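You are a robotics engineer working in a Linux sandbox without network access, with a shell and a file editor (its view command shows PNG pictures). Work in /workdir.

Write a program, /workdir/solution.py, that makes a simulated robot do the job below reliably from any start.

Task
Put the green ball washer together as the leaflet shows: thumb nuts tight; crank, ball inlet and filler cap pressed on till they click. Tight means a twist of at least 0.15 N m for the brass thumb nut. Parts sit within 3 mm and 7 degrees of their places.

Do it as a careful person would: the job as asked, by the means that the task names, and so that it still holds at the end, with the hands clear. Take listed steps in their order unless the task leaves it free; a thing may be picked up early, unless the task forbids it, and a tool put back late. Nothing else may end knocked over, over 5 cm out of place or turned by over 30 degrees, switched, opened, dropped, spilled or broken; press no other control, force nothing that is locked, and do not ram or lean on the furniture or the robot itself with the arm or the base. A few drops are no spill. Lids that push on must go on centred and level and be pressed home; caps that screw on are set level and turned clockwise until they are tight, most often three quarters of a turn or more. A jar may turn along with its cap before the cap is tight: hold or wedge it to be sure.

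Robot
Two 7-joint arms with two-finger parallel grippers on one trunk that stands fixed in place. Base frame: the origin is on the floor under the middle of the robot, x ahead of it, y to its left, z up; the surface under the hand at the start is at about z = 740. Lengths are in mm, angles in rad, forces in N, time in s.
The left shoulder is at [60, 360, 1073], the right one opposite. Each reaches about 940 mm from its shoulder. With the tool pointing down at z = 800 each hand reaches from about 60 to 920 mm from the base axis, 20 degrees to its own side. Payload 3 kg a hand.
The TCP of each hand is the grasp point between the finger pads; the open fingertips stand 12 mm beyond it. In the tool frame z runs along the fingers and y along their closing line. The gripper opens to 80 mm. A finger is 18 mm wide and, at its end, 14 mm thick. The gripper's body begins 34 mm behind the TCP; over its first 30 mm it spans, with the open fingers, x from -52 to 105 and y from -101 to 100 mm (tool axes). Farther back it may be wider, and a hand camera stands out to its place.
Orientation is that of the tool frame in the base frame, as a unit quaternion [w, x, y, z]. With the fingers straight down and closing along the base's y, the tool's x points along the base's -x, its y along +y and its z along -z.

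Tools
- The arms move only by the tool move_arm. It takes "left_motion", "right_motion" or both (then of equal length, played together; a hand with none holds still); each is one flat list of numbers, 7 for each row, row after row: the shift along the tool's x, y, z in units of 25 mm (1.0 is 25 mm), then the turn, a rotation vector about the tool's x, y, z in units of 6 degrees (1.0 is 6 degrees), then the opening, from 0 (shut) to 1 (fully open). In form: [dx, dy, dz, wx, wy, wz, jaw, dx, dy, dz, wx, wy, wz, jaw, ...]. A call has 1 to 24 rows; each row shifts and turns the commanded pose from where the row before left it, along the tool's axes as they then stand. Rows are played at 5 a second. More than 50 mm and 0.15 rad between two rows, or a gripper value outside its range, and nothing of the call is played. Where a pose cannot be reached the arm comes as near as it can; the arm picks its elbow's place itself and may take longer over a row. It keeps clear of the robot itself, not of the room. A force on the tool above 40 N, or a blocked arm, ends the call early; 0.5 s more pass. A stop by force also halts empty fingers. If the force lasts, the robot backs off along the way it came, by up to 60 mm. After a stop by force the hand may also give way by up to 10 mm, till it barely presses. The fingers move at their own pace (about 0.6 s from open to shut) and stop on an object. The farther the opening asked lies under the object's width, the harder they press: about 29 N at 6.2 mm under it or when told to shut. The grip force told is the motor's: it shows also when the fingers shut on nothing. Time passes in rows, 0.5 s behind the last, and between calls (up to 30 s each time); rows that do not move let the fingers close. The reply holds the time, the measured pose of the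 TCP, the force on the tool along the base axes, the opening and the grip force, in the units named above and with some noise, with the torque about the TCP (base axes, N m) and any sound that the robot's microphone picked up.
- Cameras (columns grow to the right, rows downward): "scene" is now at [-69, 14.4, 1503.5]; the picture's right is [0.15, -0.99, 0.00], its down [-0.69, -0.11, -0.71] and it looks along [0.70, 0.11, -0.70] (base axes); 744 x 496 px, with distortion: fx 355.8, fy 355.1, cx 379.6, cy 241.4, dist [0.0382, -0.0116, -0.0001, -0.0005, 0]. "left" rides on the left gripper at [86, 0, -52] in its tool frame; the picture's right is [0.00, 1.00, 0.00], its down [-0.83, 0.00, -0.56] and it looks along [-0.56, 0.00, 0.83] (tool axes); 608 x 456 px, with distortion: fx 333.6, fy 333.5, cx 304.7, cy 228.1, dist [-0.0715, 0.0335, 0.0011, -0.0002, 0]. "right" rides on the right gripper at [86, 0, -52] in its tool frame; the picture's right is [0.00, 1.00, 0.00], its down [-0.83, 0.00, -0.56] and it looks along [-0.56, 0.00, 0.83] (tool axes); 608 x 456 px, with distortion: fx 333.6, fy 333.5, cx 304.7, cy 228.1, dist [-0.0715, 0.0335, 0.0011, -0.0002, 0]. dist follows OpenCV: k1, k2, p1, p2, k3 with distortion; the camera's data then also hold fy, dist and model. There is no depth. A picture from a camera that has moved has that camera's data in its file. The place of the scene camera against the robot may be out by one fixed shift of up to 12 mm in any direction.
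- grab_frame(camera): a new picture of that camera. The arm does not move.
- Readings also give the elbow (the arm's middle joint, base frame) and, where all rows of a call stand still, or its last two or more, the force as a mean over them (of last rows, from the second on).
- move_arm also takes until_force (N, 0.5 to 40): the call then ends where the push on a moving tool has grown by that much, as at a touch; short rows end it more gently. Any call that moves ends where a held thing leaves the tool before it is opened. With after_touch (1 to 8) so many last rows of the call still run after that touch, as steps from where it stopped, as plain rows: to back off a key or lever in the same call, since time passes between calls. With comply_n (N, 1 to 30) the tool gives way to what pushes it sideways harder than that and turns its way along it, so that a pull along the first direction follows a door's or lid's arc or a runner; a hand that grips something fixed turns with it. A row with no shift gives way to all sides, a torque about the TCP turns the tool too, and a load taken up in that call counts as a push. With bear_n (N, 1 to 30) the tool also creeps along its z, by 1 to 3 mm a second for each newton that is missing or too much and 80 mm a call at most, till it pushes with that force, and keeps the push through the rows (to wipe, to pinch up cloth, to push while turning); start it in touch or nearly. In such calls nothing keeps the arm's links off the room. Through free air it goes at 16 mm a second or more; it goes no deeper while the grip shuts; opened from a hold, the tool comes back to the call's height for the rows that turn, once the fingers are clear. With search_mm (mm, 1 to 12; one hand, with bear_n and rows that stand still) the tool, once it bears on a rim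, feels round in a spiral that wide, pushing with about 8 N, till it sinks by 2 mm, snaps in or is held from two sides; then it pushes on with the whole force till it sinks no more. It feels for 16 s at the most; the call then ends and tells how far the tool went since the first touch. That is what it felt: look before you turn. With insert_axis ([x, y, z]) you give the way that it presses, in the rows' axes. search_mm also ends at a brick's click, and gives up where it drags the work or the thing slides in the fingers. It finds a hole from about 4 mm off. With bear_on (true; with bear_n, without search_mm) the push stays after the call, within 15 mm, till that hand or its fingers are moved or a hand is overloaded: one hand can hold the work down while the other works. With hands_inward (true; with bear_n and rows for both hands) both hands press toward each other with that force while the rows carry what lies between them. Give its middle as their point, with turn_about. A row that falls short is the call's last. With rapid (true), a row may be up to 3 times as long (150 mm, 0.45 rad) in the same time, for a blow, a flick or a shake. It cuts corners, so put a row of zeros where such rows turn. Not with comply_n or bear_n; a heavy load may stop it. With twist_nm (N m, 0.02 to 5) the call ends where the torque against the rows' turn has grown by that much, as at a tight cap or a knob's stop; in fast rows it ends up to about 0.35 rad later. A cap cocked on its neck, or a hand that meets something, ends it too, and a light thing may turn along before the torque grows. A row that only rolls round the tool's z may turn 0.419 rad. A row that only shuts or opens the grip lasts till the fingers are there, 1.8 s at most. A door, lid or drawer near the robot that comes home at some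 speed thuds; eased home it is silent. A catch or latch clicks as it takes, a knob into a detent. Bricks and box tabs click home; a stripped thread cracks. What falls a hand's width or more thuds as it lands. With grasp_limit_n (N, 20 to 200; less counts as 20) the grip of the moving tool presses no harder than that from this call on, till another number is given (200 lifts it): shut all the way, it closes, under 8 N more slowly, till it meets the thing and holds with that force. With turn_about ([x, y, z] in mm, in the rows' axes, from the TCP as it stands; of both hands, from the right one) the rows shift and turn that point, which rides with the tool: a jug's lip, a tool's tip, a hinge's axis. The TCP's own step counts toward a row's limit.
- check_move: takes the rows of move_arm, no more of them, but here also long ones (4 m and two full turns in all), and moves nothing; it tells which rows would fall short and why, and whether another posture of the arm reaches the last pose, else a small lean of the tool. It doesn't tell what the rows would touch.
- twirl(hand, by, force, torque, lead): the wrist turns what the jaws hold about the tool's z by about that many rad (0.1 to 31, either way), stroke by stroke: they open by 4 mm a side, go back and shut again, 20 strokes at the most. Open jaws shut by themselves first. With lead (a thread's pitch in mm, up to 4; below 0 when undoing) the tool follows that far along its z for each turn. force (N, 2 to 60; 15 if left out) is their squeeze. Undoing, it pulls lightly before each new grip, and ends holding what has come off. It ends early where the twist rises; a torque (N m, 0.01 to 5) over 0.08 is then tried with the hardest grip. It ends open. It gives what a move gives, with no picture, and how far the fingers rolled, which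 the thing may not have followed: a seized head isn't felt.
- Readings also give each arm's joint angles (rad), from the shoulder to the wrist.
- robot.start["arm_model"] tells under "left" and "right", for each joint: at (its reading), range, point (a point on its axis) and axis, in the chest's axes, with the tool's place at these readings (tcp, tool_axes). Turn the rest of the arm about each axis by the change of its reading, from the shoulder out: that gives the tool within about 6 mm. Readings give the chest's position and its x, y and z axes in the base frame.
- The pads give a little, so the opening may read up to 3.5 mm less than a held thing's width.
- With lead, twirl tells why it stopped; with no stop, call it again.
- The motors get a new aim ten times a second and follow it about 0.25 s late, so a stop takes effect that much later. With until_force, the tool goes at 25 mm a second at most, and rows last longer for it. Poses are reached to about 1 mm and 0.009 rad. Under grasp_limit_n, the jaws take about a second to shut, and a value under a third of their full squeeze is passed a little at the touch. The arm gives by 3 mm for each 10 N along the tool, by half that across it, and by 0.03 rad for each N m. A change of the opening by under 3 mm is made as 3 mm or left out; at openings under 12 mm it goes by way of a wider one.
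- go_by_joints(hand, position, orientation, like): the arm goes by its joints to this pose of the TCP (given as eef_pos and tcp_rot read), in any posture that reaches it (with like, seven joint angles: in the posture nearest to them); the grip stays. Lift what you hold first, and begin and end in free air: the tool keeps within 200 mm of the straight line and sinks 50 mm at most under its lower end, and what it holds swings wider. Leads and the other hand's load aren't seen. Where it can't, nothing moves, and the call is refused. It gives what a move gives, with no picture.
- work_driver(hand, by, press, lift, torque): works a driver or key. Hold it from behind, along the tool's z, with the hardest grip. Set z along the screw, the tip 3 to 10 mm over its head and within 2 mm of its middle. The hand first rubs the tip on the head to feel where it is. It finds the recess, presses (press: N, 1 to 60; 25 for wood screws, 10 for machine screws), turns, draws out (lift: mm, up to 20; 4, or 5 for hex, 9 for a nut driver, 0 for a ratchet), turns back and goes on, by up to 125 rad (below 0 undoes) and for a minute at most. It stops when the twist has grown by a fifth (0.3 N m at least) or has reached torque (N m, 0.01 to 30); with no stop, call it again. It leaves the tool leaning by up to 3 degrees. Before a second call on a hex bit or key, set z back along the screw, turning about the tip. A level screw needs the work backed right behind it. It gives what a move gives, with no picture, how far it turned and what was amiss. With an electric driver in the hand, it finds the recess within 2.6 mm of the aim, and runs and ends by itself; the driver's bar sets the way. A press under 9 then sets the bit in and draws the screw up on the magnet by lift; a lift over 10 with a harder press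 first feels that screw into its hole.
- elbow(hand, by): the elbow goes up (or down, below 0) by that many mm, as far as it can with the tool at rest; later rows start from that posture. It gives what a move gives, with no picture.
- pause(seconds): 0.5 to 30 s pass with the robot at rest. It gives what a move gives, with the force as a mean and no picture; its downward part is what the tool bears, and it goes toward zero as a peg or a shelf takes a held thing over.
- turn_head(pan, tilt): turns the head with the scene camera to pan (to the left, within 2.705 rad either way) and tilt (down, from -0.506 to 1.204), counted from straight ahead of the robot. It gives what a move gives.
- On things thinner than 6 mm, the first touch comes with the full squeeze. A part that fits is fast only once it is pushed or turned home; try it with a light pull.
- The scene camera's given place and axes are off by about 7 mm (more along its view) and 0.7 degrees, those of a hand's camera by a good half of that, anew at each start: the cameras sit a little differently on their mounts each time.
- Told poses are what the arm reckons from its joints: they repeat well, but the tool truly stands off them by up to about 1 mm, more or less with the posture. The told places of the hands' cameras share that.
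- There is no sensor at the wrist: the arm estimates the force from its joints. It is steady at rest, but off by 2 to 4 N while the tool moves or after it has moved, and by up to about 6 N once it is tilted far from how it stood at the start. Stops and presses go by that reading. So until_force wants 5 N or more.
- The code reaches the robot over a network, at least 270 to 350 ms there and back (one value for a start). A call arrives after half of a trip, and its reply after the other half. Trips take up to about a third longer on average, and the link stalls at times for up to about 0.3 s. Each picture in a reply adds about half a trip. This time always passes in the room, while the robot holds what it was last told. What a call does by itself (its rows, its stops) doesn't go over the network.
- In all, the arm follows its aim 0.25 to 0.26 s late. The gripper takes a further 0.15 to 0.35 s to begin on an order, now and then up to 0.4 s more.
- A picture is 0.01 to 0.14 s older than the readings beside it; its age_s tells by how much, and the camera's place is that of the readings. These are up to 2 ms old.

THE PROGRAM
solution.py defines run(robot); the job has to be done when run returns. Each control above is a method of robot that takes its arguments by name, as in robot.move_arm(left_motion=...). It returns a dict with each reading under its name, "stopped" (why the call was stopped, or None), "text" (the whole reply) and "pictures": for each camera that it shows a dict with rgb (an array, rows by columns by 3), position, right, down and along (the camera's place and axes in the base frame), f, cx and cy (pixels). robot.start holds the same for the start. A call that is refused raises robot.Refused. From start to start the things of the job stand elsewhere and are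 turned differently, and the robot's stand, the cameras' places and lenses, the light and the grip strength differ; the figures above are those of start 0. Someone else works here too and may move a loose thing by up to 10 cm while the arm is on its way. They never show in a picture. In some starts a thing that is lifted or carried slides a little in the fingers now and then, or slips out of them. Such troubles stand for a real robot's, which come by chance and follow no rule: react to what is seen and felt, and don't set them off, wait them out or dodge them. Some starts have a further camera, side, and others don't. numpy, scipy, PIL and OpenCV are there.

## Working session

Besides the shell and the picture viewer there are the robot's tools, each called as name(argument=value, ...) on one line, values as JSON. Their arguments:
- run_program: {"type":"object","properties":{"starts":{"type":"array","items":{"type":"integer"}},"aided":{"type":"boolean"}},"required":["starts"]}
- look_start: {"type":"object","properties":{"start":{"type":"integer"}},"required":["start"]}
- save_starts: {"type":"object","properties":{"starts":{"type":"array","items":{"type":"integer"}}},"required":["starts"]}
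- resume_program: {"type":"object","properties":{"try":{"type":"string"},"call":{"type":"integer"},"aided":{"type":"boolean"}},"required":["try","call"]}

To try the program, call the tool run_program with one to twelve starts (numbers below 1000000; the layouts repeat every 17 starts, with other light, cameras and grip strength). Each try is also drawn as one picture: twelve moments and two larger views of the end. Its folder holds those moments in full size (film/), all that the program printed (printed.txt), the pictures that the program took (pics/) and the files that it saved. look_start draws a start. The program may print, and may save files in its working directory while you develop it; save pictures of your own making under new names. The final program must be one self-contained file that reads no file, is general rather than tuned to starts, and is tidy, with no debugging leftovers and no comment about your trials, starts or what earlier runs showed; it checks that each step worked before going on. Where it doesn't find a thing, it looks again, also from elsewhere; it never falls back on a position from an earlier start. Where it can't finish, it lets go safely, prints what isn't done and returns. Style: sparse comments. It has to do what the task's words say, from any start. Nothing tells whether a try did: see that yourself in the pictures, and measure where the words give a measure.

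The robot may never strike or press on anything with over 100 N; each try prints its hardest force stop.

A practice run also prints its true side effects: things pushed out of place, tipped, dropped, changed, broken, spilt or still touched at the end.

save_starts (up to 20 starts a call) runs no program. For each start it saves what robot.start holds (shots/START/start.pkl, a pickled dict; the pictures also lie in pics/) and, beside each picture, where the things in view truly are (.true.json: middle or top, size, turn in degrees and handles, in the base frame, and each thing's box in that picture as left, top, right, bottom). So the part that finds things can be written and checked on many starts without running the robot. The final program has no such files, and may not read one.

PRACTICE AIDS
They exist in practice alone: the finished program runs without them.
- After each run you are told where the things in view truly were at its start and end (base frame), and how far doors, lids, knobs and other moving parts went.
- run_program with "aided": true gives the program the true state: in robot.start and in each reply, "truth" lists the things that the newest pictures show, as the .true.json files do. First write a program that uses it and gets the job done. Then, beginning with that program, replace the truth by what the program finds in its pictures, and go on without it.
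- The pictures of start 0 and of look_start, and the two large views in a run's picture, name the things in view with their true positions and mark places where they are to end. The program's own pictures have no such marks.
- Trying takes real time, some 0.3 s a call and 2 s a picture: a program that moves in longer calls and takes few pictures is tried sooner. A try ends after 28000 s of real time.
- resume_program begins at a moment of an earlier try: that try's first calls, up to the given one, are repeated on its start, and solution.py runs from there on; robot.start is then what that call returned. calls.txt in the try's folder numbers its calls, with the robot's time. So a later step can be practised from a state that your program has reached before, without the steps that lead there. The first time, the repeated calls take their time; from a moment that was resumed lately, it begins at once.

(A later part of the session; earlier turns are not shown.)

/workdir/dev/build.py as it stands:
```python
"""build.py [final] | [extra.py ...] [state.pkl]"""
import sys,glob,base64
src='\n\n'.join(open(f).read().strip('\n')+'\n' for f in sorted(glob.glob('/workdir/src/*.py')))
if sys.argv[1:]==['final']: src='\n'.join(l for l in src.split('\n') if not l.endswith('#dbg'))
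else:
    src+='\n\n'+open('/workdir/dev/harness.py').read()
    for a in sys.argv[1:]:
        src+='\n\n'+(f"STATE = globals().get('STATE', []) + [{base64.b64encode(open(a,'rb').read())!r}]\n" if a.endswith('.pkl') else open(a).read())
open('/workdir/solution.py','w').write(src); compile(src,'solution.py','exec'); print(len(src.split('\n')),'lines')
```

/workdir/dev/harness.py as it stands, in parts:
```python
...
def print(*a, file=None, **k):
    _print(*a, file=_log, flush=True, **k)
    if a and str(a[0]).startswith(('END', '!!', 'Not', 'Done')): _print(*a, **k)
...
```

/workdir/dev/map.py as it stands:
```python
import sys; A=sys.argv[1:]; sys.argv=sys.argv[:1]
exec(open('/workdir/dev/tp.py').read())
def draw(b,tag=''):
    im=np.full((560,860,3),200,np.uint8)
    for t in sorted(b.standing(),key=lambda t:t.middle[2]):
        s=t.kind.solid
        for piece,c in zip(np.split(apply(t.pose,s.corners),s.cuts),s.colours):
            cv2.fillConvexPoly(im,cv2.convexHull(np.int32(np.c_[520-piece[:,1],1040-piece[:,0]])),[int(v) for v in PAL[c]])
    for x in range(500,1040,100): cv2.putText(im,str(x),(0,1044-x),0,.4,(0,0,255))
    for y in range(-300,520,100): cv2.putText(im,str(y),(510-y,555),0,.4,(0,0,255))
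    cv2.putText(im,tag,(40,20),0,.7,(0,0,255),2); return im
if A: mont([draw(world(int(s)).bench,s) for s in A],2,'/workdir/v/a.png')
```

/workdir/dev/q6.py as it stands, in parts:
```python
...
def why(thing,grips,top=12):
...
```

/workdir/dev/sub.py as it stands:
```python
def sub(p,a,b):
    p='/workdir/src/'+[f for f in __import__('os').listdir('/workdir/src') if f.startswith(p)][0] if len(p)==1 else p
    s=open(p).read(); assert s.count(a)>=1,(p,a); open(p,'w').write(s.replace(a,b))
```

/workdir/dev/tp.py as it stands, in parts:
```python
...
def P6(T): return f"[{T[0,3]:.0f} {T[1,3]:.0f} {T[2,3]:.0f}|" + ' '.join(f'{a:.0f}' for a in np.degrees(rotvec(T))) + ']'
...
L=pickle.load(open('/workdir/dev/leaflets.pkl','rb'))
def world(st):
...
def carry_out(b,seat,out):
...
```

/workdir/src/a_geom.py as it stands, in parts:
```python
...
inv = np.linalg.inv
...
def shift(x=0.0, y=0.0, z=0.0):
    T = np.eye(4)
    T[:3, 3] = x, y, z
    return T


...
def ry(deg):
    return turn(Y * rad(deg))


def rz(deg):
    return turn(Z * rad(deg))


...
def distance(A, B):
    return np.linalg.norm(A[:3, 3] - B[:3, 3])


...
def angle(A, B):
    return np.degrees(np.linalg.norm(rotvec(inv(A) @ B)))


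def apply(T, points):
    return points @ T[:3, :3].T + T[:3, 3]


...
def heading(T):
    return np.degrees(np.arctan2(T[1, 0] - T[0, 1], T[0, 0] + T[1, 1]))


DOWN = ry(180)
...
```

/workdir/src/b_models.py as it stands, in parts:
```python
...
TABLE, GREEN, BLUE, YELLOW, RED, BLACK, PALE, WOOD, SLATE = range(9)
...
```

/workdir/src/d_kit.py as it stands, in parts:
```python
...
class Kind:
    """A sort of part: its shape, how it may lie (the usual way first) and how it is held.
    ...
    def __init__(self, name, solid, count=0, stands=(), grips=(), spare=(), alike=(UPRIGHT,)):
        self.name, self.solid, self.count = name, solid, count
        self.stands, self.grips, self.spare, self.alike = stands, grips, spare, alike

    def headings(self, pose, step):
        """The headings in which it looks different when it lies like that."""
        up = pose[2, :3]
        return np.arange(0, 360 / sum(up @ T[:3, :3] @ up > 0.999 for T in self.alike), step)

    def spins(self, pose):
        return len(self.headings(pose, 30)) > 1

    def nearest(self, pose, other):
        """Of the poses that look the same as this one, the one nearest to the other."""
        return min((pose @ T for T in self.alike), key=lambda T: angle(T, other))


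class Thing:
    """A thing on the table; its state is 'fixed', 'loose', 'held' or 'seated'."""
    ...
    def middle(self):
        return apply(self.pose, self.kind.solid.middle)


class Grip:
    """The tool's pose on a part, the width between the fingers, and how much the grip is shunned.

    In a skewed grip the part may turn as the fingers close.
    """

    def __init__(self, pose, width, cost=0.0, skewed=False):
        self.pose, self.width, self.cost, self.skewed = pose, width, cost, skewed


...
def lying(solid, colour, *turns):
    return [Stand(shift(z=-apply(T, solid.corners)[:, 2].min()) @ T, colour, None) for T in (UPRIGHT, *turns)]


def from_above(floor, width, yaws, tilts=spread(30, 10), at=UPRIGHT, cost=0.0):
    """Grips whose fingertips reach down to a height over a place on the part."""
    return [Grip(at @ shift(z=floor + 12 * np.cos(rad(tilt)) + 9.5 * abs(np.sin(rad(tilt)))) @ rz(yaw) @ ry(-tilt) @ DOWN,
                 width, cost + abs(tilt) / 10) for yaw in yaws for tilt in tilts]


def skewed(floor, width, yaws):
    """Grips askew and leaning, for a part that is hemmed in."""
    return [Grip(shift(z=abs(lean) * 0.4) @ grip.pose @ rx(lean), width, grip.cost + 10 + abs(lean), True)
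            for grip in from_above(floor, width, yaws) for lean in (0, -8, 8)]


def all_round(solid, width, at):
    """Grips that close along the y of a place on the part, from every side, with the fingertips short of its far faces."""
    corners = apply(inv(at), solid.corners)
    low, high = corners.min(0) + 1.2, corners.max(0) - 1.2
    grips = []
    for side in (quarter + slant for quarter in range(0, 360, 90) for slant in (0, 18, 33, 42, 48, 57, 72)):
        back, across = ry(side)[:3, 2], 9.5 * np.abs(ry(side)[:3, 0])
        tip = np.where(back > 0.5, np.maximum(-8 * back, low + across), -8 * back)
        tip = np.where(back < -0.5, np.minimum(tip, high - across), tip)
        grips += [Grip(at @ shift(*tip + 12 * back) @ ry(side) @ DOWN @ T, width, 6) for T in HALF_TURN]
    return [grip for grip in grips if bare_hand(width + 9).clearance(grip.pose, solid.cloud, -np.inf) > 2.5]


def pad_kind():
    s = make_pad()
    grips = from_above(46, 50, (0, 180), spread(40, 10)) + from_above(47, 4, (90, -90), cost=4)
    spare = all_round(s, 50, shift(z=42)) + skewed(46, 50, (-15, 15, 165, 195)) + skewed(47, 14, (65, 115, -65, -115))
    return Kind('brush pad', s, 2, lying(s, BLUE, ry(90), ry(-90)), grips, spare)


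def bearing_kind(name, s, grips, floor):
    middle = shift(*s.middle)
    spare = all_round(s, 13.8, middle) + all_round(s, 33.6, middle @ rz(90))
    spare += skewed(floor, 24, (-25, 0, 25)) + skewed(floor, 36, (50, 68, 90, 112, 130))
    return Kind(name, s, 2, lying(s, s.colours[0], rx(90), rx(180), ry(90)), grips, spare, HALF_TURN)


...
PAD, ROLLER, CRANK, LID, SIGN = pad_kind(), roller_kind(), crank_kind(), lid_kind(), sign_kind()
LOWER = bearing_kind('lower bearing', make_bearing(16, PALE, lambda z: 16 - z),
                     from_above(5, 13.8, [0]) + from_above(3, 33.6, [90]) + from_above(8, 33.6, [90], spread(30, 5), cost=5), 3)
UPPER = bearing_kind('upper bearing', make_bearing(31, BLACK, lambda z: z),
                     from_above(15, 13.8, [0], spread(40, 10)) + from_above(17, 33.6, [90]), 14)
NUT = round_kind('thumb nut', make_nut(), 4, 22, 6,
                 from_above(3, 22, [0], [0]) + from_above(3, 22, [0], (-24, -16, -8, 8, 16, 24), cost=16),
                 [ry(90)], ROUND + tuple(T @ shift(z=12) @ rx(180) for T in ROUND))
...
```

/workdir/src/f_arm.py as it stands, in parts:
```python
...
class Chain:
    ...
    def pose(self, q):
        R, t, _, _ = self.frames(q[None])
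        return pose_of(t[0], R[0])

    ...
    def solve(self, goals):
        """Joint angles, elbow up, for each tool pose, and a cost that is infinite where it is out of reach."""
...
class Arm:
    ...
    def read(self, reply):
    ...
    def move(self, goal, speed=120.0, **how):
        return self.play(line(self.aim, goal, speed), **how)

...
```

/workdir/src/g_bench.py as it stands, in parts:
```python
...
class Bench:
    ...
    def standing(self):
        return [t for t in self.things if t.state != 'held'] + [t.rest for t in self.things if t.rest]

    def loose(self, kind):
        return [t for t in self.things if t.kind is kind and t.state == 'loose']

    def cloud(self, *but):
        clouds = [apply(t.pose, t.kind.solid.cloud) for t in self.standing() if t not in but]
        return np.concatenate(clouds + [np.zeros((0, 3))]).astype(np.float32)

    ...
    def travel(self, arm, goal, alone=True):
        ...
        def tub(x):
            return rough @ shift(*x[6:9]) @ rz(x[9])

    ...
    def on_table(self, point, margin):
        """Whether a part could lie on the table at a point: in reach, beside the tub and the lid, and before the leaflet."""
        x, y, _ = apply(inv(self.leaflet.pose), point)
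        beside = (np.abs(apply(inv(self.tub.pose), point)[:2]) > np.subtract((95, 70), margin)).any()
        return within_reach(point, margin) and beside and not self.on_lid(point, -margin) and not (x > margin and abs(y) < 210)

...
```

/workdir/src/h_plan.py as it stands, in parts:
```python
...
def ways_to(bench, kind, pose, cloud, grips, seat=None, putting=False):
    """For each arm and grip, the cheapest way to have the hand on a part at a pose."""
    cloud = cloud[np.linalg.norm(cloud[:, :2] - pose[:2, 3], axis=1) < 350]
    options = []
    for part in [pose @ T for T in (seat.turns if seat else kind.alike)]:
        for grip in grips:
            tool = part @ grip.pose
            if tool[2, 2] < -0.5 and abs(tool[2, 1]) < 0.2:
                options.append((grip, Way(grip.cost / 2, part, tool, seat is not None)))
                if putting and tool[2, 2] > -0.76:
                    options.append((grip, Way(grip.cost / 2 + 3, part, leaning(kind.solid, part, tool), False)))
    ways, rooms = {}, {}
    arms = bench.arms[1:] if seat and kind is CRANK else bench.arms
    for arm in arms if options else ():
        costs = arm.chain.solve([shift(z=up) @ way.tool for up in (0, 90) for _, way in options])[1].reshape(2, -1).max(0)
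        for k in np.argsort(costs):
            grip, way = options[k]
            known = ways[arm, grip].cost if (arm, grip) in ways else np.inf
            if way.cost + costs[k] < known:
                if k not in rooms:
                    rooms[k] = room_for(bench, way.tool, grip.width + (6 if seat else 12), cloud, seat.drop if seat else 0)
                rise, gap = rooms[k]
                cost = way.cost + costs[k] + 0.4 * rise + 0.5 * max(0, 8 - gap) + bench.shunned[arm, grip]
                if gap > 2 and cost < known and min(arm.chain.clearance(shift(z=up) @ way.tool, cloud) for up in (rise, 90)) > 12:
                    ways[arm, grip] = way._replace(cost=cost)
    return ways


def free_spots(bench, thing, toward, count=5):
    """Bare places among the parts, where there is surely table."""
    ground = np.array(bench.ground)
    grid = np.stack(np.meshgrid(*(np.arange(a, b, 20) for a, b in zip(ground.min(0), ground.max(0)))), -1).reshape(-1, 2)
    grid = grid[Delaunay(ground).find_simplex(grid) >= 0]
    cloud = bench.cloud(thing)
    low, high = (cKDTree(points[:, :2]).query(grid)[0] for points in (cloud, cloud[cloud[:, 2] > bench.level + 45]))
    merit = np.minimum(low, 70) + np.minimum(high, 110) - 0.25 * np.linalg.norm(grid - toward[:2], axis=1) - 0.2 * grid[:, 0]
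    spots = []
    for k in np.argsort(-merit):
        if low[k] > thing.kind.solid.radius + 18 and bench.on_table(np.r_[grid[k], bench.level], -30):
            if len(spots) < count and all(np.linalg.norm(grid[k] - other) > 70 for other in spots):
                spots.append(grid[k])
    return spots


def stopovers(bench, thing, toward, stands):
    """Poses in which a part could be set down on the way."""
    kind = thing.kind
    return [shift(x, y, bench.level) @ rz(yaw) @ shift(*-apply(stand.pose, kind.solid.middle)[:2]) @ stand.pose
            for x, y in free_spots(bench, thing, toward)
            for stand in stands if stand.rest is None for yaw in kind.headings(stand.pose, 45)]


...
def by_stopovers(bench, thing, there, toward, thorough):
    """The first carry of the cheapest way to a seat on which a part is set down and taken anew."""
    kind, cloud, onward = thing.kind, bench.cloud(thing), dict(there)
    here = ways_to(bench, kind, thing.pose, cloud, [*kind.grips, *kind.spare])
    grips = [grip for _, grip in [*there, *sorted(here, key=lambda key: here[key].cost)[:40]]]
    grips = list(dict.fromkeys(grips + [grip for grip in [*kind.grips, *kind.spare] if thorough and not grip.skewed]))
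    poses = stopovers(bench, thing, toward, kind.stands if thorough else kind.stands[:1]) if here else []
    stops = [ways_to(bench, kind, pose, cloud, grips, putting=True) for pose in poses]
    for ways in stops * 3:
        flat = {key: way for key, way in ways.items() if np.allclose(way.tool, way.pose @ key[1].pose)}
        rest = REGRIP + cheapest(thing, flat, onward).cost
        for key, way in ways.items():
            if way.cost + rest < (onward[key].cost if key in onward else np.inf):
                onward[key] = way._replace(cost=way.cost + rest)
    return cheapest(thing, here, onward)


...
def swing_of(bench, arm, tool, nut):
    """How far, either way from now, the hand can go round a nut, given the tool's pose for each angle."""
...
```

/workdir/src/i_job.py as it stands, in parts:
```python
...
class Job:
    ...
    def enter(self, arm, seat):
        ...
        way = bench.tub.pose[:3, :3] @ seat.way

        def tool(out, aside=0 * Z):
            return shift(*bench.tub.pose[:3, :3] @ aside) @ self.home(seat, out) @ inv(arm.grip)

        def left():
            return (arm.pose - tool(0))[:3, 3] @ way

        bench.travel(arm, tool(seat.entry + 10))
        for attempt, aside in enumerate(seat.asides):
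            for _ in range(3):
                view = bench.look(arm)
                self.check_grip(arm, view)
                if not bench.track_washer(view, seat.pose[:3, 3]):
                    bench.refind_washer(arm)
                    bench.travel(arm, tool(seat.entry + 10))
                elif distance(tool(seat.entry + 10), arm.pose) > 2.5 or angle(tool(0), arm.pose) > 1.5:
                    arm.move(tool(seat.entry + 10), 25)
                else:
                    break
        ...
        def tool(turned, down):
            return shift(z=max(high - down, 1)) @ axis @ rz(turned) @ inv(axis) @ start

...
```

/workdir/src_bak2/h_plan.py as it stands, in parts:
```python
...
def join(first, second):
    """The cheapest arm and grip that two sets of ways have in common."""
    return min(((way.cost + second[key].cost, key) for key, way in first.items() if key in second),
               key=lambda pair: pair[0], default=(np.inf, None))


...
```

View /workdir/v/a.png

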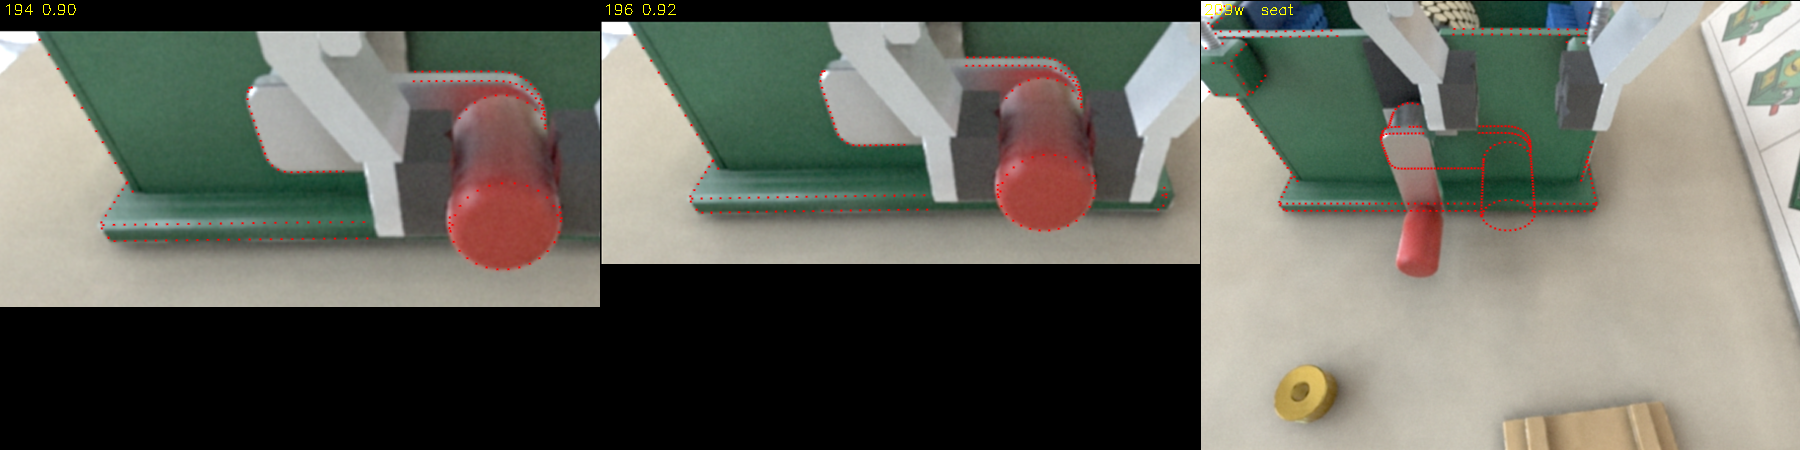

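```bash
cd /workdir; python3 - <<'E'
exec(open('/workdir/dev/sub.py').read())
sub('i','''        def left():
            return (arm.pose - tool(0))[:3, 3] @ way

        bench.travel(arm, tool(seat.entry + 10))
''','''        def left():
            return (arm.pose - tool(0))[:3, 3] @ way

        def lookout():
            return shift(z=70 * (1 - seat.way[2])) @ tool(seat.entry + 10)

        bench.travel(arm, lookout())
''')
sub('i','''                    bench.travel(arm, tool(seat.entry + 10))
                elif distance(tool(seat.entry + 10), arm.pose) > 2.5 or angle(tool(0), arm.pose) > 1.5:
                    arm.move(tool(seat.entry + 10), 25)
''','''                    bench.travel(arm, lookout())
                elif distance(lookout(), arm.pose) > 2.5 or angle(lookout(), arm.pose) > 1.5:
                    arm.move(lookout(), 25)
''')
E
cat dev/truth.py dev/q6.py; cat > dev/q8.py <<'E'
exec(open('/workdir/dev/tp.py').read().split("if __name__")[0])
import collections
P=collections.defaultdict(list)
for st in range(17):
    b=world(st).bench
    print(st, 'leaflet', P6(b.leaflet.pose), len(b.things), end=' | ')
    for t in b.things[2:]: P[t.kind.name].append((*t.middle[:2].round(), st))
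print()
for k,v in P.items():
    v=np.array(v); a=v[np.isin(v[:,2],(7,9,12,14))]; c=v[~np.isin(v[:,2],(7,9,12,14))]
    print(k,len(v),'tub50: x',c[:,0].min(),c[:,0].max(),'y',c[:,1].min(),c[:,1].max(),' tub150: x',a[:,0].min(),a[:,0].max(),'y',a[:,1].min(),a[:,1].max())
E
export OMP_NUM_THREADS=1 OPENBLAS_NUM_THREADS=1; python3 dev/build.py; python3 dev/q8.py; (python3 dev/tp.py 0 1 2 3 4 5 6 7 8 > /tmp/tp1.txt & python3 dev/tp.py 9 10 11 12 13 14 15 16 > /tmp/tp2.txt; wait); cat /tmp/tp1.txt /tmp/tp2.txt
```

```text
NAMES={'blue brush pad':PAD,'white lower bearing':LOWER,'black upper bearing':UPPER,'cream brush roller':ROLLER,'green washer lid':LID,'white flag sign':SIGN,'red-handled crank':CRANK,'brass thumb nut':NUT,'yellow ball inlet':INLET,'blue filler cap':CAP}
def truth_of(st):
    out={}
    for f in glob.glob(f'/workdir/shots/{st}/pics/*.true.json'):
        for t in json.load(open(f))['things']:
            if t['name'] in NAMES: out[tuple(t['centre'])]=(NAMES[t['name']],np.array(t['centre']),t['yaw']+(0 if NAMES[t['name']] in (ROLLER,CRANK) else 90))
    return list(out.values())
def fingers(v,o=80.1):
    M=np.eye(4); M[:3,:3]=np.array([[0,1,0],[-.827,0,-.562],[-.562,0,.827]]).T; M[:3,3]=86.3,0,-51.6
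    C=inv(M@inv(v.told)@v.pose)
    return [('hand',FINGER,C@F@shift(y=o/2)) for F in (np.eye(4),rz(180))]
import sys; sys.argv=sys.argv[:1]
exec(open('/workdir/dev/tp.py').read())
j=world(12); b=j.bench
def why(thing,grips,top=12):
    k=thing.kind; cloud=b.cloud(thing); print(k.name,P6(thing.pose)); res=[]
    tools=[(g,thing.pose@T@g.pose) for g in grips for T in k.alike]; tools=[(g,T) for g,T in tools if T[2,2]<-.5 and abs(T[2,1])<.3]
    for arm in b.arms:
        q,c=arm.chain.solve([T for g,T in tools]); c2=arm.chain.solve([shift(z=90)@T for g,T in tools])[1]
        for (g,T),c,c2 in zip(tools,c,c2):
            if np.isfinite(c):
                h=bare_hand(round(g.width+12)); gaps={t.kind.name:round(float(h.clearance(T,apply(t.pose,t.kind.solid.cloud),0,12)),1) for t in b.standing() if t is not thing}
                res.append((min(gaps.values()),arm.name,round(c,1),round(c2,1),g.width,P6(T@DOWN),{a:v for a,v in gaps.items() if v<12},'table',round(apply(T,h.corners)[:,2].min()-740,1),'wrist',round(arm.chain.clearance(T,cloud))))
    for r in sorted(res,key=lambda r:-r[0])[:top]: print('  ',*r)
    print(len(res),'reachable')
t=max(b.loose(LOWER),key=lambda t:t.pose[0,3]); b.things=[u for u in b.things if u.kind is not LOWER or u is t]
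why(t,[*LOWER.grips,*LOWER.spare],25)
b.things.remove(t); why(b.loose(ROLLER)[0],ROLLER.grips)
2105 lines
0 leaflet [928 -80 740|0 0 12] 18 | 1 leaflet [920 134 740|0 0 1] 18 | 2 leaflet [932 -20 740|0 0 0] 18 | 3 leaflet [935 20 740|0 0 -12] 18 | 4 leaflet [908 120 740|0 0 12] 18 | 5 leaflet [948 -55 740|0 0 4] 18 | 6 leaflet [968 -70 740|0 0 -2] 18 | 7 leaflet [929 1 740|0 0 10] 18 | 8 leaflet [880 -51 740|0 0 -0] 18 | 9 leaflet [956 250 740|0 0 -2] 18 | 10 leaflet [922 -75 740|0 0 -4] 18 | 11 leaflet [904 3 740|0 0 6] 18 | 12 leaflet [948 145 740|0 0 2] 18 | 13 leaflet [902 100 740|0 0 4] 18 | 14 leaflet [936 210 740|0 0 14] 18 | 15 leaflet [936 155 740|0 0 -4] 18 | 16 leaflet [944 20 740|0 0 0] 18 | 
brush pad 34 tub50: x 775.0 902.0 y 169.0 330.0  tub150: x 775.0 888.0 y 253.0 435.0
lower bearing 34 tub50: x 581.0 824.0 y -208.0 -15.0  tub150: x 720.0 857.0 y -83.0 45.0
upper bearing 34 tub50: x 639.0 825.0 y -336.0 -115.0  tub150: x 592.0 726.0 y -195.0 -134.0
roller 17 tub50: x 792.0 880.0 y -245.0 -127.0  tub150: x 789.0 859.0 y -129.0 -30.0
lid 17 tub50: x 624.0 698.0 y 215.0 258.0  tub150: x 625.0 698.0 y 331.0 342.0
sign 17 tub50: x 776.0 916.0 y 258.0 433.0  tub150: x 766.0 848.0 y 498.0 516.0
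crank 17 tub50: x 566.0 642.0 y -143.0 -72.0  tub150: x 586.0 622.0 y -46.0 19.0
thumb nut 68 tub50: x 528.0 783.0 y -330.0 -83.0  tub150: x 544.0 669.0 y -235.0 -7.0
ball inlet 17 tub50: x 558.0 721.0 y 347.0 446.0  tub150: x 588.0 629.0 y 467.0 514.0
filler cap 17 tub50: x 587.0 809.0 y 326.0 429.0  tub150: x 662.0 776.0 y 449.0 477.0
0 8s fbp:l19/t-20>-20 nbp:l19/t30>30 rlb:r3 llb:r42S/t21>21@549,-81 llb:l3 r:r2 rub:r1 lub:r3/t-10>-10 c:r2 l:l0 nrtn:r3 nltn:l3 fltn:l7 frtn:l20/t-16>-16 fc:l3 bi:l2 s:l0
1 11s fbp:l12/t-20>-20 nbp:l14/t-30>-30 rlb:r2 llb:r22@702,-123 llb:l5/t-10>-10 r:r2/t-10>-0 rub:r2 lub:r5/t-10>-10 c:r1 l:l0 nrtn:r3 nltn:r3 fltn:l3 frtn:l20/t-16>-16 fc:l3 bi:l2 s:l1
2 18s fbp:l10/t-10>-10 nbp:l12/t-10>-10 rlb:r21@645,-146 rlb:r3 llb:r33S/t-20>-20@565,94 llb:l3 r:r3 rub:r1 lub:r20/t-10>-10@665,-166 lub:l2/t-10>-10 c:r2 l:l0 nrtn:r3 nltn:l3 fltn:l5 frtn:r21/t-16>-16 fc:l3 bi:l2 s:l6/t-20>-20
3 9s fbp:l10/t-10>-10 nbp:l11 rlb:r2 llb:r24/t-20>-20@584,-157 llb:l3 r:r2 rub:r1 lub:l3/t-10>-10 c:r2 l:l1 nrtn:r3 nltn:r3 fltn:l5 frtn:r21/t-16>-16 fc:l3 bi:l2 s:l4/t-20>-20
4 19s fbp:l10/t-10>-10 nbp:l20/t30>30 rlb:r18@590,-171 rlb:l2 llb:r20/t-10>-10@590,-171 llb:l2 r:r3/t-20>-0 rub:r1 lub:r3/t-10>-10 c:r2 l:l2 nrtn:r3 nltn:r3 fltn:l5 frtn:r22/t-16>-16 fc:l3 bi:l2 s:l1
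5 11s fbp:l11/t-10>-10 nbp:l15 rlb:r3 llb:r18@588,-144 llb:l3 r:r4/t-20>-0 rub:r1 lub:r3/t-10>-10 c:r2 l:l2 nrtn:r3 nltn:r3 fltn:l12 frtn:r22/t-16>-16 fc:l3 bi:l2 s:l6/t-30>-30
6 11s fbp:l10/t-10>-10 nbp:l12 rlb:r3 llb:r28/t30>30@553,20 llb:l3 r:r5/t-30>-0 rub:r1 lub:r3/t-10>-10 c:r2 l:l0 nrtn:r3 nltn:l3 fltn:l3 frtn:l20/t-16>-16 fc:l3 bi:l2 s:l6/t-20>-20
7 20s fbp:l10/t-10>-10 nbp:l12/t-10>-10 rlb:r19/t-10>-10@592,-48 rlb:l2 llb:r29S/t-10>-10@592,-48 llb:l2 r:l14/t-40>-0 rub:r3/t-10>-10 lub:l5/t-20>-20 c:r8/t-20>-20 l:l0 nrtn:r3 nltn:l3 fltn:l3 frtn:l7 fc:l3 bi:l2 s:l2/t-10>-10
8 6s fbp:l12/t-20>-20 nbp:l18 rlb:r3 llb:r20/t-30>-30 r:r2 rub:r1 lub:r3/t-10>-10 c:r2 l:l1 nrtn:r3 nltn:r3 fltn:l3 frtn:l21/t-16>-16 fc:l3 bi:l2 s:l0
9 10s fbp:l9 nbp:l15 rlb:l5/t-10>-10 llb:r27/t-30>-30@715,-30 llb:l2 r:l21/t-30>-0 rub:l2 lub:l13/t-30>-30 c:r6/t-20>-20 l:l0 nrtn:l3 nltn:l3 fltn:l3 frtn:l20/t-16>-16 fc:l3 bi:l2 s:l0
10 15s fbp:l11/t-10>-10 nbp:l39S/t20>20@536,-62 nbp:l10 rlb:r5 llb:r17@581,-147 llb:l2 r:r3/t-10>-0 rub:r1 lub:r3/t-10>-10 c:r2 l:l1 nrtn:r3 nltn:r3 fltn:l23/t-24>-24 frtn:r22/t-8>-8 fc:l3 bi:l2 s:l1
11 19s fbp:l32@730,362 fbp:l10/t-10>-10 nbp:l30/t30>30 rlb:r6 llb:r48S/t30>30@583,-118 llb:l2 r:r3/t-10>-0 rub:r1 lub:r3/t-10>-10 c:r1 l:l2 nrtn:r3 nltn:r3 fltn:l3 frtn:r21/t-16>-16 fc:l3 bi:l2 s:l1
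12 10s fbp:l10 nbp:l15/t30>30 rlb:r29S/t-10>-10@715,-27 rlb:l3 LEFT LOWER BEARING NONE ROLLER NONE rub:r3/t-10>-10 lub:l9/t-30>-30 c:r7/t-20>-20 l:l0 nrtn:l3 nltn:l3 fltn:l3 frtn:r24/t24>24 fc:l3 bi:l2 s:l1
13 14s fbp:l12/t-10>-10 nbp:l14/t-20>-20 rlb:r19@556,-108 rlb:l2 llb:r5/t-10>-10 r:r2/t-10>-0 rub:r1 lub:r4/t-10>-10 c:r2 l:l2 nrtn:l3 nltn:r3 fltn:l21/t-16>-16 frtn:r22/t-16>-16 fc:l3 bi:l2 s:l0
14 9s fbp:l11/t-10>-10 nbp:l20 rlb:l5/t-10>-10 llb:r55S/t-31>-31@572,26 llb:l3 r:l5/t-40>-0 rub:l1 lub:l9/t-30>-30 c:r7/t-20>-20 l:l0 nrtn:l3 nltn:l3 fltn:l3 frtn:l6 fc:l3 bi:l2 s:l1
15 10s fbp:l10/t-10>-10 nbp:l12/t10>10 rlb:r5 llb:r30/t-30>-30@631,-255 llb:r7/t-10>-10 r:r2/t-10>-0 rub:r1 lub:r3/t-10>-10 c:r1 l:l1 nrtn:r3 nltn:l3 fltn:l20/t-16>-16 frtn:r22/t-16>-16 fc:l3 bi:l2 s:l0
16 7s fbp:l10/t-10>-10 nbp:l14/t-30>-30 rlb:r2 llb:l8/t-10>-10 r:r3 rub:r1 lub:r3/t-10>-10 c:r1 l:l1 nrtn:r3 nltn:r3 fltn:l4 frtn:r22/t-8>-8 fc:l3 bi:l2 s:l1
```

```bash
cd /workdir; cat > dev/q9.py <<'E'
exec(open('/workdir/dev/tp.py').read().split("if __name__")[0])
for st in (0,8,7):
    j=world(st); b=j.bench
    b.things=b.things[:2]+[Thing(LID,b.tub.pose@j.seats[8].pose,'seated')]
    for seat in j.seats[9:13]:
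        ways=ways_to(b,NUT,b.tub.pose@seat.pose,b.cloud(),NUT.grips,seat)
        out=[]
        for (arm,g),w in sorted(ways.items(),key=lambda i:i[1].cost)[:3]:
            ax=shift(*w.pose[:3,3]); sw=swing_of(b,arm,lambda t: ax@rz(t)@inv(ax)@w.tool,None)
            out.append(f"{arm.name} {w.cost:.1f} tilt {np.degrees(np.arccos(-w.tool[2,2])):.0f} sw {sw[0]-sw[1]:.0f} q3 {arm.chain.solve([w.tool])[0][0,3]:.2f}")
        print(st,seat.name,out)
arm=b.arms[1]
for y in (-13,-60,-120,-200,-300):
    print(y,[ (t,max([x for x in range(700,1050,5) if np.isfinite(arm.chain.solve([shift(x,y,z)@rz(np.degrees(np.arctan2(y+360,x-60)))@ry(-t)@DOWN])[1][0])],default=0)) for z in (755,860,950) for t in (0,20,30)])
print(arm.chain.limits)
E
python3 dev/q9.py 2>&1 | cut -c1-220; python3 dev/q6.py | cut -c1-200 | head -24
```

```text
0 near right thumb nut ['right 2.5 tilt 0 sw 240 q3 1.68', 'left 2.5 tilt 0 sw 240 q3 1.61', 'right 10.9 tilt 8 sw 240 q3 1.53']
0 near left thumb nut ['right 2.6 tilt 0 sw 240 q3 1.26', 'left 2.6 tilt 0 sw 240 q3 1.89', 'left 11.0 tilt 8 sw 240 q3 1.76']
0 far left thumb nut ['left 2.5 tilt 0 sw 240 q3 1.07', 'left 10.9 tilt 8 sw 240 q3 1.29', 'left 11.4 tilt 16 sw 210 q3 1.45']
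0 far right thumb nut ['left 11.4 tilt 16 sw 130 q3 1.10', 'right 11.5 tilt 16 sw 150 q3 1.20', 'left 11.9 tilt 24 sw 140 q3 1.27']
8 near right thumb nut ['right 2.5 tilt 0 sw 240 q3 1.68', 'left 2.5 tilt 0 sw 240 q3 1.61', 'right 10.9 tilt 8 sw 240 q3 1.52']
8 near left thumb nut ['right 2.6 tilt 0 sw 240 q3 1.26', 'left 2.6 tilt 0 sw 240 q3 1.89', 'left 11.0 tilt 8 sw 240 q3 1.76']
8 far left thumb nut ['left 2.5 tilt 0 sw 240 q3 1.07', 'left 10.9 tilt 8 sw 240 q3 1.29', 'left 11.4 tilt 16 sw 210 q3 1.45']
8 far right thumb nut ['left 11.4 tilt 16 sw 130 q3 1.10', 'right 11.5 tilt 16 sw 150 q3 1.20', 'left 11.9 tilt 24 sw 140 q3 1.27']
7 near right thumb nut ['left 2.6 tilt 0 sw 240 q3 1.84', 'right 2.6 tilt 0 sw 240 q3 1.37', 'left 11.0 tilt 8 sw 240 q3 1.70']
7 near left thumb nut ['left 2.5 tilt 0 sw 240 q3 2.02', 'left 10.9 tilt 8 sw 240 q3 1.90', 'left 10.9 tilt 8 sw 240 q3 2.13']
7 far left thumb nut ['left 2.6 tilt 0 sw 240 q3 1.28', 'left 10.9 tilt 8 sw 240 q3 1.46', 'left 11.3 tilt 8 sw 240 q3 1.05']
7 far right thumb nut ['left 5.0 tilt 0 sw 240 q3 0.98', 'left 11.0 tilt 8 sw 240 q3 1.23', 'left 11.5 tilt 16 sw 200 q3 1.40']
-13 [(0, 775), (20, 840), (30, 860), (0, 785), (20, 855), (30, 880), (0, 780), (20, 855), (30, 885)]
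-60 [(0, 795), (20, 860), (30, 880), (0, 805), (20, 875), (30, 900), (0, 800), (20, 875), (30, 905)]
-120 [(0, 815), (20, 880), (30, 900), (0, 825), (20, 895), (30, 920), (0, 820), (20, 895), (30, 920)]
-200 [(0, 840), (20, 895), (30, 915), (0, 845), (20, 910), (30, 935), (0, 840), (20, 915), (30, 940)]
-300 [(0, 850), (20, 910), (30, 930), (0, 860), (20, 925), (30, 950), (0, 855), (20, 925), (30, 955)]
[[-2.86  2.86]
 [-1.73  1.73]
 [-2.86  2.86]
 [ 0.48  3.04]
 [-2.86  2.86]
 [-0.58  3.12]
 [-3.65  2.08]]
lower bearing [857 32 740|0 0 -25]
   0.0 left 7.6 6.0 13.8 [857 32 760|-40 9 150] {'tub': 0.0} table 5.0 wrist -5
   0.0 left 5.1 0.2 13.8 [857 32 760|-7 -30 -24] {'tub': 0.0} table 5.0 wrist -5
   0.0 left 7.1 6.8 13.8 [855 33 756|-44 10 149] {'tub': 0.0} table 1.2 wrist -18
   0.0 left 4.5 0.2 13.8 [855 33 756|-7 -32 -24] {'tub': 0.0} table 1.2 wrist -18
   0.0 left 14.3 12.2 13.8 [855 33 756|-56 12 146] {'tub': 0.0} table 1.2 wrist -45
   0.0 left 5.1 0.6 13.8 [855 33 756|-9 -41 -24] {'tub': 0.0} table -13.8 wrist -45
   0.0 left 8.3 1.8 13.8 [854 33 756|-10 -47 -24] {'tub': 0.0} table -25.4 wrist -48
   0.0 left 11.8 11.0 13.8 [854 33 756|-75 17 138] {'tub': 0.0} table -4.8 wrist -57
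   0.0 left 9.6 8.8 13.8 [854 33 756|-12 -56 -23] {'tub': 0.0} table -42.8 wrist -57
   0.0 left 9.6 8.8 13.8 [854 33 756|-12 -56 -23] {'tub': 0.0} table -42.8 wrist -57
   0.0 left 11.8 11.0 13.8 [854 33 756|-75 17 138] {'tub': 0.0} table -4.8 wrist -57
   0.0 left 8.3 1.8 13.8 [854 33 756|-10 -47 -24] {'tub': 0.0} table -25.4 wrist -48
   0.0 left 5.1 0.6 13.8 [855 33 756|-9 -41 -24] {'tub': 0.0} table -13.8 wrist -45
   0.0 left 14.3 12.2 13.8 [855 33 756|-56 12 146] {'tub': 0.0} table 1.2 wrist -45
   0.0 left 4.5 0.2 13.8 [855 33 756|-7 -32 -24] {'tub': 0.0} table 1.2 wrist -18
   0.0 left 7.1 6.8 13.8 [855 33 756|-44 10 149] {'tub': 0.0} table 1.2 wrist -18
   0.0 left 12.2 2.6 24 [857 32 758|-13 -28 -49] {'tub': 0.0} table 3.0 wrist -14
   0.0 left 5.8 1.0 24 [857 32 761|-6 -31 -47] {'tub': 0.0} table 2.4 wrist -6
   0.0 left 7.8 6.0 24 [857 32 758|-40 9 150] {'tub': 0.0} table 3.0 wrist -7
   0.0 left 7.7 2.9 24 [857 32 761|-43 -2 152] {'tub': 0.0, 'roller': 8.5} table 2.4 wrist -6
   0.0 left 5.3 0.2 24 [857 32 758|-7 -30 -24] {'tub': 0.0} table 3.0 wrist -7
   0.0 left 5.6 0.7 24 [857 32 761|1 -31 -22] {'tub': 0.0, 'roller': 8.5} table 2.4 wrist -6
   0.0 left 6.9 1.0 24 [857 32 761|-14 -28 -26] {'tub': 0.0} table 2.4 wrist -9
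```

```bash
cd /workdir; python3 - <<'E'
s=open('dev/q6.py').read()
open('dev/why.py','w').write(s[:s.index('t=max(b.loose')].replace("j=world(12); b=j.bench\n",""))
E
cat > /tmp/a.py <<'E'
exec(open('/workdir/dev/why.py').read())
for st in (12,9,7,14):
    b=world(st).bench
    b.things=[u for u in b.things if u.kind not in (LOWER,PAD)]
    why(b.loose(ROLLER)[0],ROLLER.grips,8)
E
python3 /tmp/a.py | cut -c1-200; python3 dev/map.py 12 9 2>&1 | tail -3
```

```text
roller [826 -104 772|0 0 -25]
   12.0 left 9.7 2.0 44 [813 -98 784|-11 -49 -23] {} table -1.5 wrist -33
   12.0 left 7.5 0.7 44 [816 -99 786|-9 -39 -24] {} table 19.7 wrist -2
   12.0 left 11.0 3.4 44 [813 -98 784|-66 15 142] {} table 28.9 wrist -33
   12.0 left 9.5 2.7 44 [816 -99 786|-53 12 147] {} table 30.9 wrist -2
   12.0 right 8.1 3.2 44 [816 -99 786|-9 -39 -24] {} table 19.7 wrist 86
   12.0 right 2.5 2.3 44 [818 -100 788|-7 -30 -24] {} table 32.9 wrist 90
   12.0 right 1.6 1.5 44 [821 -101 789|-4 -20 -25] {} table 34.9 wrist 104
   12.0 right 2.2 1.0 44 [823 -102 790|-2 -10 -25] {} table 36.8 wrist 185
14 reachable
roller [860 -20 772|0 0 -7]
   2.3 left 15.7 5.4 44 [851 -19 788|-2 -30 -7] {'tub': 2.3} table 32.9 wrist 31
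   2.3 left 17.4 7.1 44 [851 -19 788|-45 3 167] {'tub': 2.3} table 32.9 wrist 31
   2.3 right 8.8 2.2 44 [851 -19 788|-2 -30 -7] {'tub': 2.3} table 32.9 wrist 43
   2.3 right 9.9 3.4 44 [851 -19 788|-45 3 167] {'tub': 2.3} table 32.9 wrist 43
   0.0 left 8.3 3.3 44 [846 -18 784|-3 -50 -7] {'tub': 0.0} table -1.5 wrist -38
   0.0 left 6.7 1.8 44 [848 -18 786|-2 -40 -7] {'tub': 0.0} table 19.7 wrist -6
   0.0 left 11.2 4.4 44 [844 -18 781|-87 5 151] {'tub': 0.0} table 17.4 wrist -54
   0.0 left 8.6 3.7 44 [846 -18 784|-73 4 157] {'tub': 0.0} table 28.9 wrist -38
14 reachable
roller [795 -119 772|0 0 5]
   12.0 left 9.3 3.5 44 [781 -120 784|2 -50 5] {} table -1.5 wrist 68
   12.0 left 11.6 3.6 44 [783 -120 786|2 -40 5] {} table 19.7 wrist 80
   12.0 left 8.6 4.0 44 [779 -120 781|88 4 -152] {} table 17.4 wrist 12
   12.0 left 9.2 3.5 44 [781 -120 784|74 3 -159] {} table 28.9 wrist 68
   12.0 left 12.1 4.1 44 [783 -120 786|60 3 -165] {} table 30.9 wrist 80
   12.0 right 0.2 0.2 44 [795 -119 790|0 -0 5] {} table 38.5 wrist 177
   12.0 right 5.2 3.3 44 [783 -120 786|2 -40 5] {} table 19.7 wrist 148
   12.0 right 1.9 1.4 44 [786 -120 788|1 -30 5] {} table 32.9 wrist 142
17 reachable
roller [790 -97 772|0 0 -4]
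   12.0 left 9.2 4.2 44 [776 -96 784|-2 -50 -4] {} table -1.5 wrist 17
   12.0 left 2.8 2.6 44 [778 -96 786|-1 -40 -4] {} table 19.7 wrist 39
   12.0 left 3.4 1.6 44 [780 -96 788|-1 -30 -4] {} table 32.9 wrist 56
   12.0 left 3.9 3.8 44 [776 -96 784|-75 3 160] {} table 28.9 wrist 17
   12.0 left 3.3 3.2 44 [778 -96 786|-60 2 166] {} table 30.9 wrist 39
   12.0 left 4.5 2.7 44 [780 -96 788|-46 2 170] {} table 32.9 wrist 56
   12.0 right 0.3 0.3 44 [790 -97 790|-0 -0 -4] {} table 38.5 wrist 241
   12.0 right 8.8 3.5 44 [778 -96 786|-1 -40 -4] {} table 19.7 wrist 125
19 reachable
```

```bash
cd /workdir; cp -r src src_bak4; python3 - <<'E'
exec(open('/workdir/dev/sub.py').read())
sub('d','''        self.stands, self.grips, self.spare, self.alike = stands, grips, spare, alike
''','''        self.stands, self.grips, self.spare, self.alike = stands, grips, spare, alike

    @cached_property
    def skewed(self):
        """For each way to lie, grips from all sides that serve to get it into the open."""
        grips = []
        for stand, _, rest in self.stands:
            corners = apply(stand, self.solid.corners)
            for yaw in self.headings(stand, 15) if rest is None else ():
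                low, high = (f(corners @ rz(yaw)[:3, :3], 0) for f in (np.min, np.max))
                at, width = inv(stand) @ rz(yaw) @ shift(*(low + high)[:2] / 2), high[1] - low[1]
                grips += [Grip(grip.pose, width, grip.cost + 12, stand[2, :3])
                          for grip in from_above(high[2] / 2 - 4, width, [0], (0, 18, -18, 32, -32, 42, -42, -50), at) if width < 68]
        return grips
''')
sub('d','''    In a skewed grip the part may turn as the fingers close.
    """

    def __init__(self, pose, width, cost=0.0, skewed=False):
        self.pose, self.width, self.cost, self.skewed = pose, width, cost, skewed
''','''    In a skewed grip the part may turn as the fingers close; it must lie with a certain side up.
    """

    def __init__(self, pose, width, cost=0.0, up=None):
        self.pose, self.width, self.cost, self.up, self.skewed = pose, width, cost, up, up is not None
''')
s=open('/workdir/src/d_kit.py').read()
a=s.index('def skewed(floor'); b=s.index('def all_round')
s=s[:a]+s[b:]
s=s.replace("""    spare = all_round(s, 50, shift(z=42)) + skewed(46, 50, (-15, 15, 165, 195)) + skewed(47, 14, (65, 115, -65, -115))
    return Kind('brush pad', s, 2, lying(s, BLUE, ry(90), ry(-90)), grips, spare)""","""    return Kind('brush pad', s, 2, lying(s, BLUE, ry(90), ry(-90)), grips, all_round(s, 50, shift(z=42)))""")
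s=s.replace("""    spare += skewed(floor, 24, (-25, 0, 25)) + skewed(floor, 36, (50, 68, 90, 112, 130))
""","").replace("def bearing_kind(name, s, grips, floor):","def bearing_kind(name, s, grips):").replace("cost=5), 3)","cost=5))").replace("from_above(17, 33.6, [90]), 14)","from_above(17, 33.6, [90]))")
open('/workdir/src/d_kit.py','w').write(s)
sub('h','''            if tool[2, 2] < -0.5 and abs(tool[2, 1]) < 0.2:
''','''            if tool[2, 2] < -0.5 and abs(tool[2, 1]) < 0.2 and (not grip.skewed or part[2, :3] @ grip.up > 0.99):
''')
sub('h','''                if putting and tool[2, 2] > -0.76:''','''                if putting and tool[2, 2] > -0.76 and not grip.skewed:''')
sub('h','''        if low[k] > thing.kind.solid.radius + 18 and bench.on_table''','''        if low[k] > min(thing.kind.solid.radius, 35) + 18 and bench.on_table''')
sub('h','''    kind = thing.kind
    return [shift(x, y, bench.level) @ rz(yaw) @ shift(*-apply(stand.pose, kind.solid.middle)[:2]) @ stand.pose
            for x, y in free_spots(bench, thing, toward)
            for stand in stands if stand.rest is None for yaw in kind.headings(stand.pose, 45)]
''','''    kind, others = thing.kind, cKDTree(bench.cloud(thing))
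    poses = [shift(x, y, bench.level) @ rz(yaw) @ shift(*-apply(stand.pose, kind.solid.middle)[:2]) @ stand.pose
             for x, y in free_spots(bench, thing, toward)
             for stand in stands if stand.rest is None for yaw in kind.headings(stand.pose, 45)]
    return [pose for pose in poses if others.query(apply(pose, kind.solid.cloud[::4]))[0].min() > 18]
''')
sub('h','''[*kind.grips, *kind.spare])
    grips''','''[*kind.grips, *kind.spare, *kind.skewed])
    grips''')
sub('h','''for grip in [*kind.grips, *kind.spare] if thorough and not grip.skewed]))''','''for grip in [*kind.grips, *kind.spare] if thorough]))''')
E
cat > dev/mc.py <<'E'
"""mc.py mode n seed: planning under noise / moved / dropped parts"""
exec(open('/workdir/dev/tp.py').read().split("if __name__")[0])
mode,n,seed=sys.argv[1],int(sys.argv[2]),int(sys.argv[3])
def free(b,t,pose,gap):
    m=apply(pose,t.kind.solid.middle)
    return b.on_table(m,0) and cKDTree(b.cloud(t,t.rest)[:,:2]).query(apply(pose,t.kind.solid.cloud)[:,:2])[0].min()>gap
def case(k):
    rng=np.random.default_rng(k); st=k%17; j=world(st); b=j.bench
    dz=rng.normal(0,.8); b.level+=dz
    for t in b.things:
        N=shift(*t.middle)@shift(*rng.normal(0,1,2),dz)@rz(rng.normal(0,1.5 if t.state=='loose' else .3))@shift(*-t.middle)
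        t.pose=N@t.pose
        if t.rest: t.rest.pose=N@t.rest.pose
    i=rng.integers(0,len(j.seats))
    if len(sys.argv)>4: i=rng.choice(eval(sys.argv[4]))
    for seat in j.seats[:i]:
        t=min(b.loose(seat.kind),key=lambda t:t.middle[0]+rng.normal(0,40))
        if t.rest: b.things.append(t.rest); t.rest=None
        t.pose,t.state=b.tub.pose@seat.pose,'seated'
    seat=j.seats[i]; L=b.loose(seat.kind); t=L[rng.integers(len(L))]
    b.things=[u for u in b.things if u not in L or u is t or seat.kind is NUT and rng.random()<.5]
    if mode!='noise':
        if mode=='drop' and t.rest: b.things.append(t.rest); t.rest=None
        for _ in range(300):
            if mode=='move':
                a=rng.uniform(0,6.28); N=shift(*rng.uniform(60,100)*np.array([np.cos(a),np.sin(a)])); pose=N@t.pose
            else:
                stands=[s for s in t.kind.stands if s.rest is None]; s=stands[rng.integers(len(stands))].pose
                f=rng.random(); p=(t.middle*(1-f)+f*(b.tub.pose@seat.pose)[:3,3])[:2]+rng.normal(0,22,2)
                pose=shift(*p,b.level)@rz(rng.uniform(0,360))@shift(*-apply(s,t.kind.solid.middle)[:2])@s
            if free(b,t,pose,15 if mode=='move' else 3): break
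        t.pose=pose
        if t.rest: t.rest.pose=N@t.rest.pose
    seat.thing=t
    return j,seat,t
if __name__=='__main__':
  bad=0
  for k in range(seed,seed+n):
    j,seat,t=case(k); b=j.bench; out=[]; t0=time.time()
    near=min((cKDTree(apply(u.pose,u.kind.solid.cloud)[:,:2]).query(apply(t.pose,t.kind.solid.cloud)[:,:2])[0].min(),u.kind.name) for u in b.standing() if u is not t and u is not t.rest)
    desc=f"{k} L{k%17} {t.kind.name} {t.middle[:2].round()} up {np.round(t.pose[2,:3]).astype(int)} yaw {heading(t.pose):.0f} near {near[1]} {near[0]:.0f}"
    carry_out(b,seat,out); fail='NONE' in out[-1] or 'LOOP' in out[-1]; bad+=fail
    print('BAD' if fail else 'ok ',desc,f'{time.time()-t0:.0f}s',' '.join(out),flush=True)
  print('failed',bad,'of',n)
E
export OMP_NUM_THREADS=1 OPENBLAS_NUM_THREADS=1; python3 dev/build.py; (timeout 560 python3 dev/tp.py 12 9 14 11 0 2 7 10 > /tmp/tp1.txt 2>&1 & timeout 560 python3 dev/mc.py drop 50 0 > /tmp/mc1.txt 2>&1; wait); cut -c1-250 /tmp/tp1.txt; grep -v '^ok' /tmp/mc1.txt | cut -c1-200; grep -c '^ok' /tmp/mc1.txt
```

```text
2111 lines
12 13s fbp:l10 nbp:l15/t30>30 rlb:r30/t-10>-10@715,-27 rlb:l3 LEFT LOWER BEARING NONE r:r19/t-20>-0@715,-17 r:l2 rub:r3/t-10>-10 lub:l9/t-30>-30 c:r7/t-20>-20 l:l0 nrtn:l3 nltn:l3 fltn:l3 frtn:r24/t24>24 fc:l3 bi:l2 s:l1
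9 10s fbp:l9 nbp:l15 rlb:l5/t-10>-10 llb:r27/t-30>-30@715,-30 llb:l2 r:l21/t-30>-0 rub:l2 lub:l13/t-30>-30 c:r6/t-20>-20 l:l0 nrtn:l3 nltn:l3 fltn:l3 frtn:l20/t-16>-16 fc:l3 bi:l2 s:l0
14 8s fbp:l11/t-10>-10 nbp:l20 rlb:l5/t-10>-10 LEFT LOWER BEARING NONE r:l5/t-40>-0 rub:l1 lub:l9/t-30>-30 c:r7/t-20>-20 l:l0 nrtn:l3 nltn:l3 fltn:l3 frtn:l6 fc:l3 bi:l2 s:l1
11 20s fbp:l32@690,342 fbp:l10/t-10>-10 nbp:l30/t30>30 rlb:r6 LEFT LOWER BEARING NONE r:r3/t-10>-0 rub:r1 lub:r3/t-10>-10 c:r1 l:l2 nrtn:r3 nltn:r3 fltn:l3 frtn:r21/t-16>-16 fc:l3 bi:l2 s:l1
0 9s fbp:l19/t-20>-20 nbp:l19/t30>30 rlb:r3 llb:r38S/t18>18@549,-81 llb:l3 r:r2 rub:r1 lub:r3/t-10>-10 c:r2 l:l0 nrtn:r3 nltn:l3 fltn:l7 frtn:l20/t-16>-16 fc:l3 bi:l2 s:l0
2 20s fbp:l10/t-10>-10 nbp:l12/t-10>-10 rlb:r21@645,-146 rlb:r3 llb:r42S/t32>32@565,94 llb:l3 r:r3 rub:r1 lub:r20/t-10>-10@665,-166 lub:l2/t-10>-10 c:r2 l:l0 nrtn:r3 nltn:l3 fltn:l5 frtn:r21/t-16>-16 fc:l3 bi:l2 s:l6/t-20>-20
7 16s fbp:l10/t-10>-10 nbp:l12/t-10>-10 rlb:r19/t-10>-10@592,-48 rlb:l2 llb:r31/t-5>-5@592,-48 llb:l2 r:l14/t-40>-0 rub:r3/t-10>-10 lub:l5/t-20>-20 c:r8/t-20>-20 l:l0 nrtn:r3 nltn:l3 fltn:l3 frtn:l7 fc:l3 bi:l2 s:l2/t-10>-10
10 17s fbp:l11/t-10>-10 nbp:l41S/t-18>-18@536,-72 nbp:r10 rlb:r5 llb:r17@581,-147 llb:l2 r:r3/t-10>-0 rub:r1 lub:r3/t-10>-10 c:r2 l:l1 nrtn:r3 nltn:r3 fltn:l23/t-24>-24 frtn:r22/t-8>-8 fc:l3 bi:l2 s:l1
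BAD 3 L3 lid [681. 167.] up [0 0 1] yaw -143 near tub 0 0s LID NONE
BAD 18 L1 brush pad [854.  54.] up [1 0 0] yaw -99 near tub 8 0s FAR BRUSH PAD NONE
BAD 23 L6 brush pad [842. 158.] up [1 0 0] yaw 168 near tub 16 0s FAR BRUSH PAD NONE
BAD 31 L14 lid [719. 216.] up [0 0 1] yaw 72 near tub 0 0s LID NONE
BAD 32 L15 sign [740. 252.] up [1 0 0] yaw 112 near stand 80 7s SIGN NONE
BAD 41 L7 lid [709. 204.] up [0 0 1] yaw -47 near brush pad 0 0s LID NONE
failed 6 of 50
44
```

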